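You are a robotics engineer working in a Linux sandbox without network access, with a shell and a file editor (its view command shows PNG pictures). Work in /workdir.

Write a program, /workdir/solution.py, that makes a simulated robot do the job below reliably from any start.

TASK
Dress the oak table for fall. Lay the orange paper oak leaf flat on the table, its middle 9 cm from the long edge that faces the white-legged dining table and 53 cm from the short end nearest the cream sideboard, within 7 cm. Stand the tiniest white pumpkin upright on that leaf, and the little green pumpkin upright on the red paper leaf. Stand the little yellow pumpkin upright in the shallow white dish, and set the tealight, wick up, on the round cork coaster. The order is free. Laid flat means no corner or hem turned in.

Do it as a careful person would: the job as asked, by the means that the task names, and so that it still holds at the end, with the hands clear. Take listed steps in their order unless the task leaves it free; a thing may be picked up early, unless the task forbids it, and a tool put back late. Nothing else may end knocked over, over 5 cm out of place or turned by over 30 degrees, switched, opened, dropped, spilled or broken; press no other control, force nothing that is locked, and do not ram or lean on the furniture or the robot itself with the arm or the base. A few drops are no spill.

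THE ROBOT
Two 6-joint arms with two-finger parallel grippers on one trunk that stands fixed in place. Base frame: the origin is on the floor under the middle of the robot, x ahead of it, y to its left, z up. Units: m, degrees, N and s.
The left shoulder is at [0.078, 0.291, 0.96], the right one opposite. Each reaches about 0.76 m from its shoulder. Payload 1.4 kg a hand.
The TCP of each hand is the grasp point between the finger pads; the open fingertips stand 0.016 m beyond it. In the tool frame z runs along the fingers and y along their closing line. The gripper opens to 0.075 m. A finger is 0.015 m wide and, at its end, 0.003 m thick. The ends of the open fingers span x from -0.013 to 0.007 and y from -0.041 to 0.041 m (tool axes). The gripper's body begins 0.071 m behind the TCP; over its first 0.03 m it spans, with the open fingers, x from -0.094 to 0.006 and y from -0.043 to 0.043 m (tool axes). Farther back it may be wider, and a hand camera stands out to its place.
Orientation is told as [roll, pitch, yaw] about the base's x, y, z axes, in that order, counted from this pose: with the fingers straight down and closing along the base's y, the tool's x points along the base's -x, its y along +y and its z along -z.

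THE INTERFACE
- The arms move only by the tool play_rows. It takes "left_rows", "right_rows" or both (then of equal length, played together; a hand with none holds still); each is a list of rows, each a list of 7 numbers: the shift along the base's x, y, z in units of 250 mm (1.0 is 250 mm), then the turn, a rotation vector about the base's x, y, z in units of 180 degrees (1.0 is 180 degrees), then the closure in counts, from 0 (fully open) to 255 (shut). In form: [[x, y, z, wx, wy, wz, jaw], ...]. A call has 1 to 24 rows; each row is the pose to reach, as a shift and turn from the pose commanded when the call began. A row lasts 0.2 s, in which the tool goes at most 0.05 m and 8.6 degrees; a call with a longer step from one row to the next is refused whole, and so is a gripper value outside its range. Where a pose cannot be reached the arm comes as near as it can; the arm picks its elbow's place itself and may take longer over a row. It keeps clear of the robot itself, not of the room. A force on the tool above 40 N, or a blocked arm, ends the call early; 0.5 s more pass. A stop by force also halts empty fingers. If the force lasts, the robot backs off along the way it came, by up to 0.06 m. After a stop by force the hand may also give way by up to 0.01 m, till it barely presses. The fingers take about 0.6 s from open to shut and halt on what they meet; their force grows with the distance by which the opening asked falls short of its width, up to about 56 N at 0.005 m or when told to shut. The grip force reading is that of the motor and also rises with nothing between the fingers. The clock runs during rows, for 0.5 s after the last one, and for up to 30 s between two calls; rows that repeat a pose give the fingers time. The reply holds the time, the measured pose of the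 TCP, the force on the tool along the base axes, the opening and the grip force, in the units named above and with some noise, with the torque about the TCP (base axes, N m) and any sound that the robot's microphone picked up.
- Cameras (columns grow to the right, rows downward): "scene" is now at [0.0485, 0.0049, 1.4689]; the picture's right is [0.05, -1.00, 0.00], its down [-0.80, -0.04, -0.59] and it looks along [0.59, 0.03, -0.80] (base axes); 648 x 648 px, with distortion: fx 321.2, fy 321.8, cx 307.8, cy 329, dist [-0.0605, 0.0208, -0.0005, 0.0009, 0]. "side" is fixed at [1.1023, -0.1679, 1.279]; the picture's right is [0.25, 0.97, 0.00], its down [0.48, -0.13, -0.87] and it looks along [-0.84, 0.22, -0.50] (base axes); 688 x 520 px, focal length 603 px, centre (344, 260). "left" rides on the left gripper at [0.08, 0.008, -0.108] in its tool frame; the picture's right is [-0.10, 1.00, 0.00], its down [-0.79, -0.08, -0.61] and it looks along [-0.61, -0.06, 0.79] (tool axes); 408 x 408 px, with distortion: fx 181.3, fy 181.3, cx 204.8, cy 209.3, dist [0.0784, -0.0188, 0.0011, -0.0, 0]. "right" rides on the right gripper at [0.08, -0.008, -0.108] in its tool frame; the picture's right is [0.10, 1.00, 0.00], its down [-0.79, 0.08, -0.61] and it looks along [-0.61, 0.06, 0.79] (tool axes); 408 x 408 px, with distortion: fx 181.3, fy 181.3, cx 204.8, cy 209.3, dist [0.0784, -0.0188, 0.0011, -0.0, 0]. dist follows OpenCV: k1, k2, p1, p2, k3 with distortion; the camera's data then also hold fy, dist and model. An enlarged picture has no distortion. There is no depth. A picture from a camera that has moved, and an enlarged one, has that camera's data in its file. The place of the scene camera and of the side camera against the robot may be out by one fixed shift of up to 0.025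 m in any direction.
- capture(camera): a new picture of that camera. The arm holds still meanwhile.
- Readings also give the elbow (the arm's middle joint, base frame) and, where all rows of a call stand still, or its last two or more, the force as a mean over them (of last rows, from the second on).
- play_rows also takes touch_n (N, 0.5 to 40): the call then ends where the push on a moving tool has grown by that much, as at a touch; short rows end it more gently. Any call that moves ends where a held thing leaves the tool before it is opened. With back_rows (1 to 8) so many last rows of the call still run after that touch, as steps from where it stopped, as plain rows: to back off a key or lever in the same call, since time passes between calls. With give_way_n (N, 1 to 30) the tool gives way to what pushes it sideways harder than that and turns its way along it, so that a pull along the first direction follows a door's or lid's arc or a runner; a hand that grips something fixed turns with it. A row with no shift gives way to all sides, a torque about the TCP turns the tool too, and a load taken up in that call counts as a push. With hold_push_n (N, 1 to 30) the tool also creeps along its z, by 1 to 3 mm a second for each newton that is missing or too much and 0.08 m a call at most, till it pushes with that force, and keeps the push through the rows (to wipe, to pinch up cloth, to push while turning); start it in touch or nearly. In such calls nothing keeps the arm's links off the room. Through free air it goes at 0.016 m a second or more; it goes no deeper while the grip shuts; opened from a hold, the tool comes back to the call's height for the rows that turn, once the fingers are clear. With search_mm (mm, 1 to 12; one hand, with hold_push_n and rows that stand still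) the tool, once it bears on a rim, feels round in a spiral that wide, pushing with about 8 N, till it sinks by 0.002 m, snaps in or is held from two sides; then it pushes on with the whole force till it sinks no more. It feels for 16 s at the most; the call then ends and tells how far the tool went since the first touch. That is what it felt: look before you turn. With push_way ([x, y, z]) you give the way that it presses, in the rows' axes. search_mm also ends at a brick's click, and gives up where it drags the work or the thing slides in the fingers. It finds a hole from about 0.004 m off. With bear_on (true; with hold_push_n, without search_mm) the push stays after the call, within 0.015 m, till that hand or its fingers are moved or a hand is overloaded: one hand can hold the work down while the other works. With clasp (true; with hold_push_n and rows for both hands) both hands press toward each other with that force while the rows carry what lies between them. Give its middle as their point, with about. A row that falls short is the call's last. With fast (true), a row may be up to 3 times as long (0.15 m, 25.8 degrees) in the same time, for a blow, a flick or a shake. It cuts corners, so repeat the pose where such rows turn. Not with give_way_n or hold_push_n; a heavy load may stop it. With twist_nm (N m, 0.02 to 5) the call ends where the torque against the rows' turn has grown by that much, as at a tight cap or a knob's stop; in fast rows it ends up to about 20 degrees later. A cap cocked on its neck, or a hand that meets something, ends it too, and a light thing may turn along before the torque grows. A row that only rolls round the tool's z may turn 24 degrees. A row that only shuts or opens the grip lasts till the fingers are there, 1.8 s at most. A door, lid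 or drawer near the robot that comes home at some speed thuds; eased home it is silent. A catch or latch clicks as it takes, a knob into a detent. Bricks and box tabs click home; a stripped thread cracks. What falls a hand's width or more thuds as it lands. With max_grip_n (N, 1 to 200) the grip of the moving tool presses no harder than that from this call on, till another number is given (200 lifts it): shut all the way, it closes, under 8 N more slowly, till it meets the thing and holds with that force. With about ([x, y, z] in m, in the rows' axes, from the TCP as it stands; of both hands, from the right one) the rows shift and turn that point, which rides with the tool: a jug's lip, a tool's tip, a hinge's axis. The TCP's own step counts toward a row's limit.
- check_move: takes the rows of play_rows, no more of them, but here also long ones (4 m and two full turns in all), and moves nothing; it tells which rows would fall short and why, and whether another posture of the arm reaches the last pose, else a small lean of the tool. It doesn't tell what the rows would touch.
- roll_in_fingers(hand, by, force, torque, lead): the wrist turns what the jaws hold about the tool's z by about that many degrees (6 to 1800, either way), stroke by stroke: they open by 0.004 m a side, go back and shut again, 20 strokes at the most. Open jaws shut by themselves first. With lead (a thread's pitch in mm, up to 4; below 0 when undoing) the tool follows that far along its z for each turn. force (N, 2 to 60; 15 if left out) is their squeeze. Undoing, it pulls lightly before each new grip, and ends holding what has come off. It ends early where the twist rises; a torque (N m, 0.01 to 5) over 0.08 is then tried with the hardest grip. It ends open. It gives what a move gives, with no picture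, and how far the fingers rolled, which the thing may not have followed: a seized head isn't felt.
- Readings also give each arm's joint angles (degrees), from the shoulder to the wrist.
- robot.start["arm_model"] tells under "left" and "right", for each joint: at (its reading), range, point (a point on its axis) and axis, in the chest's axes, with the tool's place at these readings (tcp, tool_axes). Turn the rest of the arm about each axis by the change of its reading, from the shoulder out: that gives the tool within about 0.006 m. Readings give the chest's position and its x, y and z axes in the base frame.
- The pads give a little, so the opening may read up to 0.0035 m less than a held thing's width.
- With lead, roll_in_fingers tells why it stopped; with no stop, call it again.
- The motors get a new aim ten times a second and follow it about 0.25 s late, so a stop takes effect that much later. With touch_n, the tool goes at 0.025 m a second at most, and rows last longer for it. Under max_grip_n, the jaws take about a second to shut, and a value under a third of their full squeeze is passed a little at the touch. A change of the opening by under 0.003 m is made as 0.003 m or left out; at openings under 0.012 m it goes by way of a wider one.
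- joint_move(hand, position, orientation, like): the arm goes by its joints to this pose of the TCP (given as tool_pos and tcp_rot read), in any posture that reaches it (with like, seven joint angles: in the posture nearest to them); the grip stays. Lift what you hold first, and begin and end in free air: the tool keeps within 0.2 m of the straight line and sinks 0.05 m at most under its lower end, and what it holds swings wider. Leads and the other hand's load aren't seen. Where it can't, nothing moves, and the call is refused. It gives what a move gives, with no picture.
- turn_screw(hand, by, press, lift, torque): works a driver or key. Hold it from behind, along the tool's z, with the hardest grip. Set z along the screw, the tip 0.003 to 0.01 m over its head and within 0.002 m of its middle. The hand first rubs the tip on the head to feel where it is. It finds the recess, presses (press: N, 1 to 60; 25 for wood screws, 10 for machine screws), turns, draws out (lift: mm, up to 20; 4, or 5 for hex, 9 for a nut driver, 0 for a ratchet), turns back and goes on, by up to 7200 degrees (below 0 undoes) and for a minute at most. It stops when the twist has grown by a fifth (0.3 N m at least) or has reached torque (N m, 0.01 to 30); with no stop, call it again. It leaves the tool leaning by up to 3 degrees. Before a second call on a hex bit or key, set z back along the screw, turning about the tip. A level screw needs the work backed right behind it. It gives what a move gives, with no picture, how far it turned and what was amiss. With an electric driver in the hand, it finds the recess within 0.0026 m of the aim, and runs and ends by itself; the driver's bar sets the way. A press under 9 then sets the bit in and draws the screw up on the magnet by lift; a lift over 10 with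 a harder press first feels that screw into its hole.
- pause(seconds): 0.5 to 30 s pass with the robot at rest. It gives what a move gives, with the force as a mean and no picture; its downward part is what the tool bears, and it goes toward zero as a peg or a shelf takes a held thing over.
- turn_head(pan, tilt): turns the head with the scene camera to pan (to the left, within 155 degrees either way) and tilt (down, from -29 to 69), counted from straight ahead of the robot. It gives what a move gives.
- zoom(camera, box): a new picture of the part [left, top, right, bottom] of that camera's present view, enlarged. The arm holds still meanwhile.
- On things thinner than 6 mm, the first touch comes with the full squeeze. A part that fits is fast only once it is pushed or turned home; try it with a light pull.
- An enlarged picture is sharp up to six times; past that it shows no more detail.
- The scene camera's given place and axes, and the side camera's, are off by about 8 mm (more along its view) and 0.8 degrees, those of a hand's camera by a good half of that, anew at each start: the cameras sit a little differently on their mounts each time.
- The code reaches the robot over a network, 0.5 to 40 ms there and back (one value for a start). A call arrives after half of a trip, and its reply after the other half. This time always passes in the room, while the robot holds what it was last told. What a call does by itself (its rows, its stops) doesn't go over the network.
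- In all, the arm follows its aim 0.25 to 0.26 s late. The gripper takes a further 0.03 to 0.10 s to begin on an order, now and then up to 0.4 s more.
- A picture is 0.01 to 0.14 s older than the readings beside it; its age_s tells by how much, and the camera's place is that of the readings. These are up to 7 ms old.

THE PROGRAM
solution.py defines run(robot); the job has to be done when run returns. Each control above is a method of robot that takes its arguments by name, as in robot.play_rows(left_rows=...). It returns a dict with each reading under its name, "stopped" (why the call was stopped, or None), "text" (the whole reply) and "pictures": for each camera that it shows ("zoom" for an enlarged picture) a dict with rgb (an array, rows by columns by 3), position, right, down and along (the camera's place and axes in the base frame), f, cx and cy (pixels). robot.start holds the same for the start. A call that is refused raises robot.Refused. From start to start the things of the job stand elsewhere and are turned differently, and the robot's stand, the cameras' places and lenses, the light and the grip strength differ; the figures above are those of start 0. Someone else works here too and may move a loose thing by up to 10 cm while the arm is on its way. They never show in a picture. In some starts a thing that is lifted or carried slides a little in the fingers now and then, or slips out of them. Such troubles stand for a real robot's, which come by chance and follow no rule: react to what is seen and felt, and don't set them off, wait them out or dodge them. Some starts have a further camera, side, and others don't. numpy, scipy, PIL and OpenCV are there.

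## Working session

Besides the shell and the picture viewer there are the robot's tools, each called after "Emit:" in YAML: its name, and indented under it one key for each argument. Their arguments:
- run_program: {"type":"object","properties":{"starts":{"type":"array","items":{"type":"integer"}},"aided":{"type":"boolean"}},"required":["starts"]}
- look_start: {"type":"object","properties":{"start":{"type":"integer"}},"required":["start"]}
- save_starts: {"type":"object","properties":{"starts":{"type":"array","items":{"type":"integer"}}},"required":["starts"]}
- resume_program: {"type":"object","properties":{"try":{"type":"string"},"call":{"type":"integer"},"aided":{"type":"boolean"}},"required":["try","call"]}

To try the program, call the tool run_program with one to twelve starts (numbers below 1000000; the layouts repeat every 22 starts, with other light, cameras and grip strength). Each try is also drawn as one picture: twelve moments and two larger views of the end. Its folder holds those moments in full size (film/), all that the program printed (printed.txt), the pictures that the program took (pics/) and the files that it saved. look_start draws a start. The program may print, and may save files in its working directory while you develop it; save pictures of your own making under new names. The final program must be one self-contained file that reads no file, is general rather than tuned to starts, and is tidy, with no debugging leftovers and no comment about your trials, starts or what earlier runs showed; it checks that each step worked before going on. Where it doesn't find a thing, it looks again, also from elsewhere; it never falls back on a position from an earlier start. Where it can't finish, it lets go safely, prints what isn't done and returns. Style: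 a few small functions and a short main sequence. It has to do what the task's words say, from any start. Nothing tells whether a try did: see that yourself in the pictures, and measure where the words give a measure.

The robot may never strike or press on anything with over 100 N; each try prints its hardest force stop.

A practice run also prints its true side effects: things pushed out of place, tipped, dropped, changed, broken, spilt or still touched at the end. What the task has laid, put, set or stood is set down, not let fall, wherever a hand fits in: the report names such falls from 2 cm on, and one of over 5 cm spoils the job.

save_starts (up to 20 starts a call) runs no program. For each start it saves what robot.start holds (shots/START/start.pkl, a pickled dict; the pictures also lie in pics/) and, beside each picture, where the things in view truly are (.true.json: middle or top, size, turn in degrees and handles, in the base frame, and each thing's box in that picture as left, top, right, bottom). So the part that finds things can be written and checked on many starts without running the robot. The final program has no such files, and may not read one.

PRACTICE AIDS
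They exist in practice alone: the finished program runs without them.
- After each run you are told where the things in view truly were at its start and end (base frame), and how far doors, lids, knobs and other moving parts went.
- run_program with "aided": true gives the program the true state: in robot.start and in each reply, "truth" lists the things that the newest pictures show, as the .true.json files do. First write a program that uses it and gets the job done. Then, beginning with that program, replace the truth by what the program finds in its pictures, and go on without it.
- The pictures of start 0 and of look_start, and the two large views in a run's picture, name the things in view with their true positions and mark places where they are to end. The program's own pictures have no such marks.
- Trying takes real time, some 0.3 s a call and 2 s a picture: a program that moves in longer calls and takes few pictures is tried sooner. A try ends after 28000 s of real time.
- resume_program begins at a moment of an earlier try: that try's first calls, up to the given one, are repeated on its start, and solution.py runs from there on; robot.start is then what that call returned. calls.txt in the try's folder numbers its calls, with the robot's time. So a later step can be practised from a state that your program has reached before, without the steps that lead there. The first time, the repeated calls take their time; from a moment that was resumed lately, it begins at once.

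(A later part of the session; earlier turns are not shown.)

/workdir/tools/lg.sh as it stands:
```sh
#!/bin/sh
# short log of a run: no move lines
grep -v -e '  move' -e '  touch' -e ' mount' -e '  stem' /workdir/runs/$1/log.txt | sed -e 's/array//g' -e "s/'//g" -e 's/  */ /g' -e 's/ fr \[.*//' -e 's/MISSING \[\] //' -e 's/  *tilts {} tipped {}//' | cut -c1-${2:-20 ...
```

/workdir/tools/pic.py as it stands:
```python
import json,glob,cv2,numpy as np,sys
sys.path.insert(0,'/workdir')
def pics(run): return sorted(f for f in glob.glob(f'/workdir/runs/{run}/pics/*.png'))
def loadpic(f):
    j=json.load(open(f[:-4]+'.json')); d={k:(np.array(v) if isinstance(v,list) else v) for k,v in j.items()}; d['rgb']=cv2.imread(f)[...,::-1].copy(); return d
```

```bash
cd /workdir; tools/lg.sh 034_start10 220; cat runs/034_start10/printed.txt | tail -20
```

```text
[30 321s] survey shift 3.0 [0. 0. 0.] [0. 0. 0.] yel[ -8. -12.] gre[ -6. -15.] coa oak[ -4. -15.] red[ -7. -18.] dis whi[ -5. -14.] tea[ -6. -15.] off {tea: 218, gre: 6, oak: 37, whi: 260, yel: 2}
[36 340s] spot dish (([ 4.4, 25.3, -3. ]), dz -2.7, vs true, ([-2., 13.]))
[42 362s] spot dish (([ 3.2, 24.9, -1.2]), dz -0.8, vs true, ([-3., 13.]))
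[53 370s] survey shift 3.0 [ -4. -25. 3.] [ -3. -25. 1.] yel[ -8. -12.] gre[ -6. -15.] coa[ -6. -15.] red[ -6. -18.] oak[ -4. -15.] tea[ -6. -16.] dis[ -6. -12.] whi[ -5. -15.] off {tea: 218, gre: 5, oak: 37, whi: 260, y
[53 370s] STEP push tealight right room 3 tilt 70 roll 90 from [754.9 -59.4 797. ] to [747.3 23.4 780. ]
[58 387s] spot tealight (([-4.1, -0.3, 19.7]), dz 19.7, vs true, ([-10., -16.]))
[61 388s] spot tealight (([-0. , -2. , 0.1]), dz 0.1, vs true, ([ -6., -18.]))
[66 402s] fingers 0.075 w 74.8 0.0
[77 420s] survey shift 3.0 [ -4. -25. 3.] [ 1. -23. -19.] yel[ -8. -12.] gre[ -6. -15.] coa[ -7. -15.] oak[ -4. -15.] red[ -7. -18.] tea[ -7. -16.] dis[ -6. -12.] whi[ -5. -14.] off {tea: 213, gre: 6, oak: 37, whi: 260, 
[77 420s] STEP push tealight right room 3 tilt 68 roll 90 from [758.4 -52.8 797.5] to [749.2 29.4 780.4]
[82 437s] spot tealight (([1.5, 3. , 0.4]), dz 0.8, vs true, ([ -5., -13.]))
[85 439s] spot tealight (([ 0.1, -2.7, -1.3]), dz -0.9, vs true, ([ -7., -19.]))
[90 453s] fingers 0.075 w 75.1 0.1
[101 472s] survey shift 3.0 [ -4. -25. 3.] [ -1. -23. -18.] yel[ -8. -12.] gre[ -6. -15.] tea[ -6. -16.] coa[ -7. -15.] oak[ -4. -15.] red[ -7. -18.] dis[ -6. -12.] whi[ -5. -14.] off {tea: 214, gre: 6, oak: 37, whi: 260
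[101 472s] STEP push tealight right room 3 tilt 70 roll 90 from [758.6 -53. 797.5] to [750.1 29.4 780.5]
[106 488s] spot tealight (([-1. , 2.2, 0.6]), dz 1.1, vs true, ([ -7., -14.]))
[109 490s] spot tealight (([-0.6, -2.6, -0.7]), dz -0.1, vs true, ([ -7., -19.]))
[114 504s] fingers 0.075 w 75.1 0.1
[125 522s] survey shift 3.0 [ -4. -25. 3.] [ 1. -23. -18.] yel[ -8. -12.] gre[ -6. -15.] coa[ -7. -15.] oak[ -3. -15.] red[ -7. -18.] tea[ -6. -16.] dis[ -6. -12.] whi[ -5. -14.] off {tea: 213, gre: 5, oak: 37, whi: 260,
[125 522s] STEP push tealight right room 3 tilt 70 roll 90 from [759.2 -52.2 797.3] to [751.2 30.6 780.3]
[130 539s] spot tealight (([0.8, 2.1, 1.2]), dz 1.5, vs true, ([ -5., -14.]))
[133 541s] spot tealight (([-0.7, -2.1, -0.8]), dz -0.4, vs true, ([ -7., -18.]))
[138 556s] fingers 0.075 w 75.1 0.1
[149 574s] survey shift 3.0 [ -4. -25. 3.] [ 1. -22. -18.] yel[ -8. -12.] gre[ -6. -15.] coa[ -7. -15.] oak[ -3. -15.] red[ -7. -18.] whi[ -5. -14.] tea[ -6. -16.] dis[ -6. -12.] off {tea: 213, gre: 6, oak: 37, whi: 260,
[149 574s] STEP push tealight right room 3 tilt 70 roll 90 from [759.1 -52.3 797.3] to [751.2 30.5 780.3]
[154 591s] spot tealight (([0.2, 2.8, 0.1]), dz 0.4, vs true, ([ -6., -14.]))
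[157 593s] spot tealight (([ 0.1, -2.5, -0.7]), dz -0.4, vs true, ([ -6., -19.]))
[162 607s] fingers 0.075 w 74.5 0.0
[173 625s] survey shift 3.0 [ -4. -25. 3.] [ 0. -23. -17.] yel[ -8. -12.] gre[ -6. -15.] tea[ -6. -16.] coa[ -7. -15.] oak[ -4. -15.] red[ -6. -18.] dis[ -6. -12.] whi[ -5. -14.] off {tea: 213, gre: 5, oak: 37, whi: 260,
[173 625s] STEP push tealight right room 3 tilt 70 roll 90 from [758.9 -52.5 797.4] to [750.8 30.2 780.3]
[178 642s] spot tealight (([0.6, 3. , 1.4]), dz 1.8, vs true, ([ -6., -13.]))
[181 644s] spot tealight (([-0.4, -2.7, -1.1]), dz -0.8, vs true, ([ -6., -19.]))
[186 658s] fingers 0.075 w 75.1 0.1
[197 676s] survey shift 3.0 [ -4. -25. 3.] [ 0. -23. -18.] yel[ -8. -12.] gre[ -6. -15.] coa[ -7. -15.] oak[ -8. -16.] tea[ -6. -16.] red[ -6. -18.] dis[ -6. -12.] whi[ -5. -14.] off {tea: 213, gre: 4, oak: 34, whi: 260,
[197 676s] STEP push tealight right room 3 tilt 70 roll 90 from [759.2 -52.2 797.3] to [750.5 30.1 780.3]
[202 692s] spot tealight (([0.1, 2.7, 1. ]), dz 1.2, vs true, ([ -6., -14.]))
[205 695s] spot tealight (([ 0.1, -2.8, -1.3]), dz -1.1, vs true, ([ -6., -19.]))
[210 709s] fingers 0.075 w 74.5 0.1
[221 726s] survey shift 3.0 [ -4. -25. 3.] [ 0. -23. -17.] yel[ -8. -12.] gre[ -6. -15.] coa[ -7. -15.] tea[ -6. -16.] oak[ -4. -15.] red[ -7. -18.] dis[ -6. -12.] whi[ -5. -14.] off {tea: 213, gre: 5, oak: 37, whi: 260,
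[221 726s] STEP push tealight right room 3 tilt 70 roll 90 from [759.3 -52.3 797.2] to [750.5 29.9 780.2]
[226 743s] spot tealight (([-0.7, 2.8, 1. ]), dz 1.2, vs true, ([ -6., -14.]))
[229 745s] spot tealight (([ 0. , -2.7, -0.5]), dz -0.3, vs true, ([ -6., -19.]))
[234 759s] fingers 0.075 w 74.5 0.1
[245 777s] survey shift 3.0 [ -4. -25. 3.] [ 1. -23. -18.] yel[ -8. -12.] gre[ -6. -15.] coa[ -6. -15.] tea[ -6. -16.] oak[ -4. -15.] red[ -7. -18.] dis[ -6. -12.] whi[ -5. -14.] off {tea: 213, gre: 6, oak: 37, whi: 260,
[245 777s] STEP push tealight right room 3 tilt 70 roll 90 from [759.1 -52.2 797.4] to [750.9 30.4 780.3]
[250 794s] spot tealight (([ 2. , -0.1, 0.7]), dz 1.0, vs true, ([ -4., -16.]))
[253 796s] spot tealight (([-1.6, -0.3, -0.9]), dz -0.5, vs true, ([ -8., -17.]))
[258 810s] fingers 0.075 w 74.8 0.1
[269 827s] survey shift 3.0 [ -4. -25. 3.] [ 0. -23. -18.] yel[ -8. -12.] gre[ -6. -15.] coa[ -7. -15.] oak[ -4. -15.] red[ -7. -18.] tea[ -5. -16.] dis[ -6. -12.] whi[ -5. -14.] off {tea: 213, gre: 5, oak: 37, whi: 260,
[269 827s] STEP push tealight right room 3 tilt 70 roll 90 from [759.7 -52. 797. ] to [750.8 30.2 780. ]
[274 844s] spot tealight (([0.5, 1.2, 1.6]), dz 1.5, vs true, ([ -5., -15.]))
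[277 846s] spot tealight (([-1.1, -1.2, -0.9]), dz -0.9, vs true, ([ -6., -17.]))
[282 859s] fingers 0.075 w 74.5 0.0
[293 877s] survey shift 3.0 [ -4. -25. 3.] [ 1. -23. -18.] yel[ -8. -12.] gre[ -6. -15.] coa[ -7. -15.] oak[ -4. -15.] red[ -7. -18.] tea[ -5. -16.] dis[ -6. -12.] whi[ -6. -14.] off {tea: 213, gre: 5, oak: 37, whi: 260,
[293 877s] STEP carry white pumpkin right room 14 tilt 48 roll 0 from [563.2 107.2 801.6] to [ 653.5 -135. 780. ]
[296 892s] spot white pumpkin (([ 2.1, -1.9, -4.7]), dz -5.7, vs true, ([ -3., -16.]))
[298 894s] spot white pumpkin (([0.4, 4.7, 0.9]), dz -0.1, vs true, ([-5., -9.]))
[300 895s] spot white pumpkin (([-1.1, -1.5, -0.3]), dz -1.3, vs true, ([ -7., -16.]))
[303 900s] fingers 0 w 49.1 10.1
[313 911s] felt True z 797.4
[315 913s] fingers 0.075 w 75.1 0.0
[326 928s] survey shift 3.0 [ -4. -25. 3.] [ -0. -24. -14.] yel[ -8. -12.] gre[ -6. -15.] coa[ -7. -15.] oak[ -6. -15.] tea[ -5. -16.] red[ -6. -18.] whi[ -6. -15.] dis[ -6. -12.] off {tea: 214, gre: 5, oak: 36, whi: 6, 
PRINT Not in place: tealight.
real 584.0331292152405
Not in place: tealight.
```

```bash
cd /workdir; sed -n 1,200p runs/034_start10/log.txt | sed -e 's/array//g' | grep -n -A22 'STEP push' | sed -n 1,50p | cut -c1-200; ls runs/034_start10/film | head -20; ls runs/034_start10/pics | head -60 | tr '\n' ' '; cat tools/callpic.py
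```

```text
23:[53 370s] STEP push tealight right room 3 tilt 70 roll 90 from [754.9 -59.4 797. ] to [747.3  23.4 780. ]
24-[56 387s]    move z 881.2 err [1.5 1.5 3.8] dq [-0.02, 0.05, -0.65, 0.05, 0.24, -0.41] F [-2.8, -2.0, 2.5] w 0.3
25-[58 387s]   spot tealight (([-4.1, -0.3, 19.7]), 'dz 19.7', 'vs true', ([-10., -16.]))
26-[59 388s]    move z 838.8 err [ 1.4 -0.6  6. ] dq [-0.1, -0.49, 0.31, -0.69, 0.03, -0.03] F [-1.1, -0.4, 0.3] w 0.3
27-[61 388s]   spot tealight (([-0. , -2. ,  0.1]), 'dz 0.1', 'vs true', ([ -6., -18.]))
28-[62 392s]    move z 799.6 err [0.1 1.3 2.6] dq [0.15, -0.15, 0.27, -0.7, -0.27, 0.2] F [-8.4, -3.2, 2.9] w 0.3
29-[63 395s]    touch z 804.6 err [ 1.6 -0.6  0.8] dq [-0.09, 1.06, -2.6, 1.84, -0.05, 0.24] F [4.6, 1.6, -0.4] w 0.3
30-[64 400s]    move z 876.3 err [-1.8 -0.3 -8.7] dq [-0.01, 0.33, 0.48, 0.19, 0.31, -0.09] F [4.2, 1.8, -1.0] w 0.3
31-[66 402s]   fingers 0.075 w 74.8 0.0 fr [0.12, 0.83, 0.48, 0.53, 0.33, 0.27]
32-[69 416s]    move z 1045.4 err [ 0.2 -3.4 -0.7] dq [0.54, 0.32, -0.04, -0.48, -0.25, 0.31] F [-1.8, -3.0, 3.4] w 74.8
33-[75 420s]   stem white [ -3.   2. 100.] 2
34-[76 420s]   stem green [ -3.   2. 100.] 2
35-[77 420s]   stem yellow [ -3.   2. 100.] 2
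36-[77 420s] survey shift 3.0 [ -4. -25.   3.] [  1. -23. -19.] yel[ -8. -12.] gre[ -6. -15.] coa[ -7. -15.] oak[ -4. -15.] red[ -7. -18.] tea[ -7. -16.] dis[ -6. -12.] whi[ -5. -14.] MISSING [] off {
37:[77 420s] STEP push tealight right room 3 tilt 68 roll 90 from [758.4 -52.8 797.5] to [749.2  29.4 780.4]
38-[80 437s]    move z 880.4 err [0.9 0.1 2.5] dq [-0.04, 0.09, -0.85, 0.86, 0.08, 0.05] F [1.4, 1.5, 2.7] w 0.0
39-[82 437s]   spot tealight (([1.5, 3. , 0.4]), 'dz 0.8', 'vs true', ([ -5., -13.]))
40-[83 439s]    move z 835.5 err [ 0.  -2.   2.2] dq [-0.09, -0.65, 0.99, -0.5, -0.24, -0.03] F [-6.6, -3.5, 1.9] w 0.0
41-[85 439s]   spot tealight (([ 0.1, -2.7, -1.3]), 'dz -0.9', 'vs true', ([ -7., -19.]))
42-[86 443s]    move z 795.9 err [ 0.4 -0.9 -2.4] dq [-0.13, 0.21, 0.16, -0.49, 0.24, -0.07] F [6.8, 4.2, -2.1] w 0.0
43-[87 446s]    touch z 805.6 err [1.2 0.9 3.3] dq [-0.02, -0.32, 0.0, 0.1, 0.17, -0.11] F [-3.2, -1.9, -0.1] w 0.0
44-[88 451s]    move z 881.5 err [-1.4  0.6 -4.5] dq [0.11, 0.24, 0.07, 0.28, -0.04, -0.06] F [12.5, 7.5, -2.6] w 0.0
45-[90 453s]   fingers 0.075 w 75.1 0.1 fr [0.17, 0.96, 0.7, 0.44, 0.25, 0.27]
46-[93 468s]    move z 1047.7 err [-1.3 -0.   0.7] dq [-0.28, 0.11, -0.23, 0.02, 0.14, -0.08] F [-1.9, -3.2, 2.6] w 75.1
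47-[99 472s]   stem white [  0.   0. 100.] 0
48-[100 472s]   stem green [ -3.   2. 100.] 2
49-[101 472s]   stem yellow [ -3.   2. 100.] 2
50-[101 472s] survey shift 3.0 [ -4. -25.   3.] [ -1. -23. -18.] yel[ -8. -12.] gre[ -6. -15.] tea[ -6. -16.] coa[ -7. -15.] oak[ -4. -15.] red[ -7. -18.] dis[ -6. -12.] whi[ -5. -14.] MISSING [] off 
51:[101 472s] STEP push tealight right room 3 tilt 70 roll 90 from [758.6 -53.  797.5] to [750.1  29.4 780.5]
52-[104 488s]    move z 874.5 err [-1.6  1.1 -3.4] dq [0.09, -0.06, 0.71, -0.46, 0.21, -0.25] F [-6.2, -4.2, 2.2] w 0.0
53-[106 488s]   spot tealight (([-1. ,  2.2,  0.6]), 'dz 1.1', 'vs true', ([ -7., -14.]))
54-[107 490s]    move z 832.9 err [-0.2  0.6 -0.4] dq [0.04, -0.04, 0.32, -0.45, 0.05, 0.07] F [-10.2, -5.7, 2.3] w 0.0
55-[109 490s]   spot tealight (([-0.6, -2.6, -0.7]), 'dz -0.1', 'vs true', ([ -7., -19.]))
56-[110 494s]    move z 799.2 err [-0.4  1.8  1.2] dq [0.15, -0.07, 0.0, -0.05, -0.04, 0.14] F [6.9, 3.7, -0.7] w 0.0
57-[111 497s]    touch z 811.3 err [2.1 2.2 8.5] dq [0.05, -0.75, 0.0, 0.2, 0.01, -0.2] F [4.3, 2.6, -0.6] w 0.0
58-[112 502s]    move z 887.4 err [-0.2 -1.5 -4.3] dq [-0.13, 0.16, 0.15, 0.33, 0.18, 0.1] F [8.3, 4.7, -0.9] w 0.0
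59-[114 504s]   fingers 0.075 w 75.1 0.1 fr [0.19, 1.06, 0.6, 0.32, 0.3, 0.28]
60-[117 518s]    move z 1046.2 err [-1.5 -3.3 -0.8] dq [0.16, 0.69, -0.36, -0.32, -0.07, 0.15] F [0.9, -0.7, -2.5] w 75.1
61-[123 522s]   stem white [  0.   0. 100.] 0
62-[124 522s]   stem green [ -3.   2. 100.] 2
63-[125 522s]   stem yellow [ -3.   2. 100.] 2
64-[125 522s] survey shift 3.0 [ -4. -25.   3.] [  1. -23. -18.] yel[ -8. -12.] gre[ -6. -15.] coa[ -7. -15.] oak[ -3. -15.] red[ -7. -18.] tea[ -6. -16.] dis[ -6. -12.] whi[ -5. -14.] MISSING [] off 
65:[125 522s] STEP push tealight right room 3 tilt 70 roll 90 from [759.2 -52.2 797.3] to [751.2  30.6 780.3]
66-[128 539s]    move z 872.4 err [-1.5 -0.4 -5.3] dq [-0.04, 0.01, 0.56, 0.12, 0.35, -0.11] F [-5.4, -2.6, 2.9] w 0.0
67-[130 539s]   spot tealight (([0.8, 2.1, 1.2]), 'dz 1.5', 'vs true', ([ -5., -14.]))
68-[131 541s]    move z 830.5 err [-1.4 -0.9 -2.6] dq [-0.01, -0.31, 0.88, -0.13, -0.02, -0.09] F [-8.3, -4.1, 1.3] w 0.0
69-[133 541s]   spot tealight (([-0.7, -2.1, -0.8]), 'dz -0.4', 'vs true', ([ -7., -18.]))
70-[134 546s]    move z 792.0 err [ 0.1 -2.  -5.9] dq [-0.11, 0.6, 0.0, -0.41, -0.13, 0.19] F [7.1, 3.6, -1.6] w 0.0
71-[135 548s]    touch z 801.2 err [-0.7  1.1 -1.5] dq [0.11, -0.11, 0.0, 0.81, -0.02, 0.09] F [8.9, 5.9, -3.9] w 0.0
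72-[136 554s]    move z 878.1 err [-1.7 -0.3 -3.5] dq [0.07, -0.06, 0.5, 0.16, -0.04, 0.38] F [8.7, 6.2, -2.0] w 0.0
00_228s.png
01_255s.png
02_299s.png
03_336s.png
04_379s.png
05_451s.png
06_510s.png
07_600s.png
08_669s.png
09_745s.png
10_873s.png
11_929s.png
243_zoom.json 243_zoom.png 246_zoom.json 246_zoom.png 249_zoom.json 249_zoom.png 252_zoom.json 252_zoom.png 255_zoom.json 255_zoom.png 258_zoom.json 258_zoom.png 260_zoom.json 260_zoom.png 263_zoom.json 263_zoom.png 264_zoom.json 264_zoom.png 266_zoom.json 266_zoom.png 268_zoom.json 268_zoom.png 269_zoom.json 269_zoom.png 270_zoom.json 270_zoom.png 271_zoom.json 271_zoom.png 274_zoom.json 274_zoom.png 281_zoom.json 281_zoom.png 287_zoom.json 287_zoom.png 289_zoom.json 289_zoom.png 291_zoom.json 291_zoom.png 293_zoom.json 293_zoom.png 294_zoom.json 294_zoom.png 295_zoom.json 295_zoom.png 296_zoom.json 296_zoom.png 301_zoom.json 301_zoom.png 302_zoom.json 302_zoom.png 304_zoom.json 304_zoom.png 305_zoom.json 305_zoom.png 317_zoom.json 317_zoom.png 319_zoom.json 319_zoom.png 320_zoom.json 320_zoom.png """callpic.py run:call ... -> montage of the zoom pictures taken at those calls"""
from pic import *; from mont import mont
def zoomfile(run,call):
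    zooms=[int(l.split()[0]) for l in open(f'/workdir/runs/{run}/calls.txt') if l.split()[-1]=='zoom']
    return [f for f in pics(run) if 'zoom' in f][zooms.index(call)-len(zooms)]
if __name__=='__main__':
    A=[a.split(':') for a in sys.argv[1:]]
    mont([zoomfile(r,int(c)) for r,c in A],min(4,len(A)),300,'/workdir/view/a.png',[r+':'+c for r,c in A])
```

View /workdir/runs/034_start10/film.png

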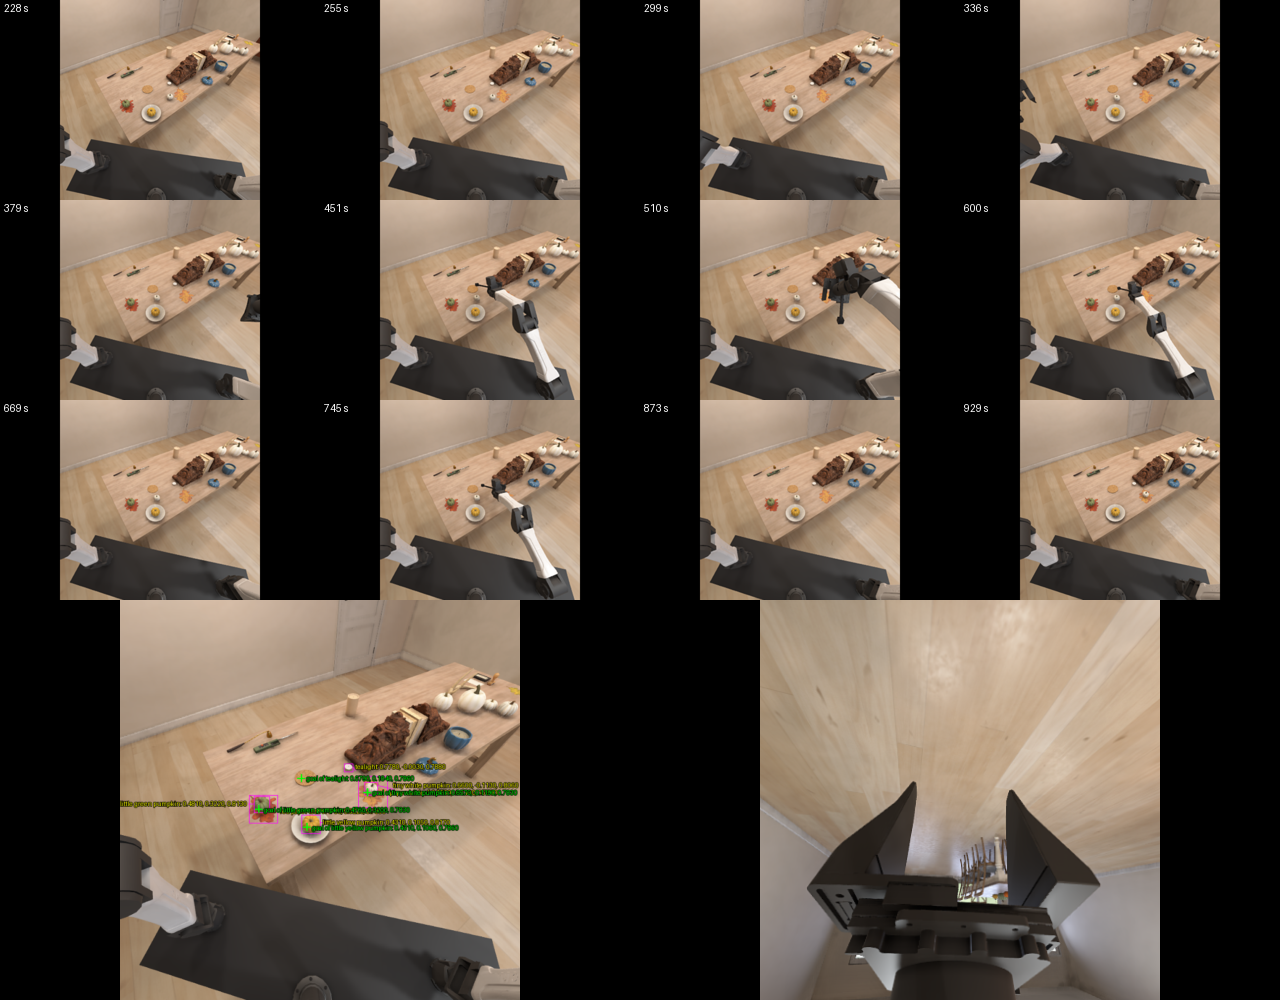

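```bash
cd /workdir; cat exp_tip.py | head -70
```

```text
def run(robot):
    robot=_R[0]=_Robot(robot)
    head, arms = Head(robot), {side: Arm(robot, side) for side in SHOULDERS}
    for arm in arms.values(): attempt(robot, arm.check_camera)
    attempt(robot, align, head, arms)
    rng=np.random.default_rng(int(robot.start['right_tool_pos'][0]*1e4)+int(robot.start['left_tool_pos'][0]*1e4)); D=[]; axis={n:UP for n in SOLIDS[1:]}
    def zooms(scene):
        whole=head.view()
        for n in SOLIDS[1:]:
            if n in scene.places:
                px=np.clip(whole.project(scene.place(n)),54,594)
                pic=robot.zoom(camera='scene',box=[float(x) for x in (*(px-54),*(px+54))])['pictures']['zoom']
                D.append(dict(name=n,pic=pic,shift=head.shift.copy(),place=scene.place(n),axis=axis[n],true=_T.get(n)))
    scene=take_stock(head,arms,{}); zooms(scene)
    for n in SOLIDS[1:]*2:
        if n not in scene.places: continue
        for _ in range(8):
            th=rng.choice([50,70,90]); stem=turn(2,rng.uniform(0,360))@turn(1,th)@UP
            goal=foot_of(scene,n) if n!='green pumpkin' else flat(scene.place('red leaf'))+TABLE*UP
            step=plan_carry(scene._replace(stems={n:stem}),n,goal)
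            if step and step.room>.008 and (step.end[1]@step.start[1].T@stem)[2]>.97: break
        else: continue
        _step(step,scene,0)
        attempt(robot,carry,arms[step.side],head,scene,step,1); attempt(robot,arms[step.side].park)
        axis[n]=step.end[1]@step.start[1].T@axis[n]
        scene=take_stock(head,arms,{}); _p('TIP',n,th,'axis',(axis[n]*100).round(),'expected',angle_of(axis[n][2]).round(),'true',_T[n][1]); zooms(scene)
        if _T[n][1]<5: axis[n]=UP
    _pickle.dump(D,open('data.pkl','wb'))
```

```bash
cd /workdir/tools; grep -n zoom ../runs/034_start10/calls.txt | sed -n 1,60p | awk '{print $1,$2,$3}' | tr '\n' ';'; head -3 ../runs/034_start10/calls.txt
```

```text
4:4 7.7 s;7:7 10.2 s;10:10 12.6 s;14:14 21.3 s;17:17 23.7 s;20:20 26.2 s;22:22 27.2 s;24:24 29.4 s;26:26 31.2 s;28:28 33.4 s;29:29 33.5 s;31:31 34.7 s;33:33 37.1 s;34:34 37.5 s;35:35 37.8 s;36:36 38.1 s;39:39 47.4 s;44:44 58.4 s;46:46 60.9 s;47:47 61.0 s;48:48 61.2 s;49:49 61.5 s;52:52 73.2 s;54:54 74.9 s;56:56 76.1 s;76:76 103.0 s;78:78 105.5 s;80:80 107.4 s;81:81 107.5 s;82:82 107.7 s;83:83 108.0 s;86:86 124.6 s;88:88 126.1 s;90:90 127.0 s;96:96 134.7 s;110:110 154.2 s;112:112 157.0 s;113:113 157.1 s;114:114 157.4 s;115:115 157.6 s;130:130 192.4 s;132:132 195.0 s;133:133 195.1 s;134:134 195.4 s;135:135 195.7 s;153:153 233.6 s;156:156 236.0 s;159:159 238.4 s;161:161 239.5 s;163:163 242.0 s;164:164 242.1 s;166:166 243.2 s;168:168 245.6 s;169:169 245.8 s;170:170 246.2 s;171:171 246.4 s;174:174 250.1 s;177:177 252.5 s;180:180 255.0 s;183:183 265.8 s;1 5.5 s play_rows
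2 7.0 s play_rows
3 7.7 s joint_move
```

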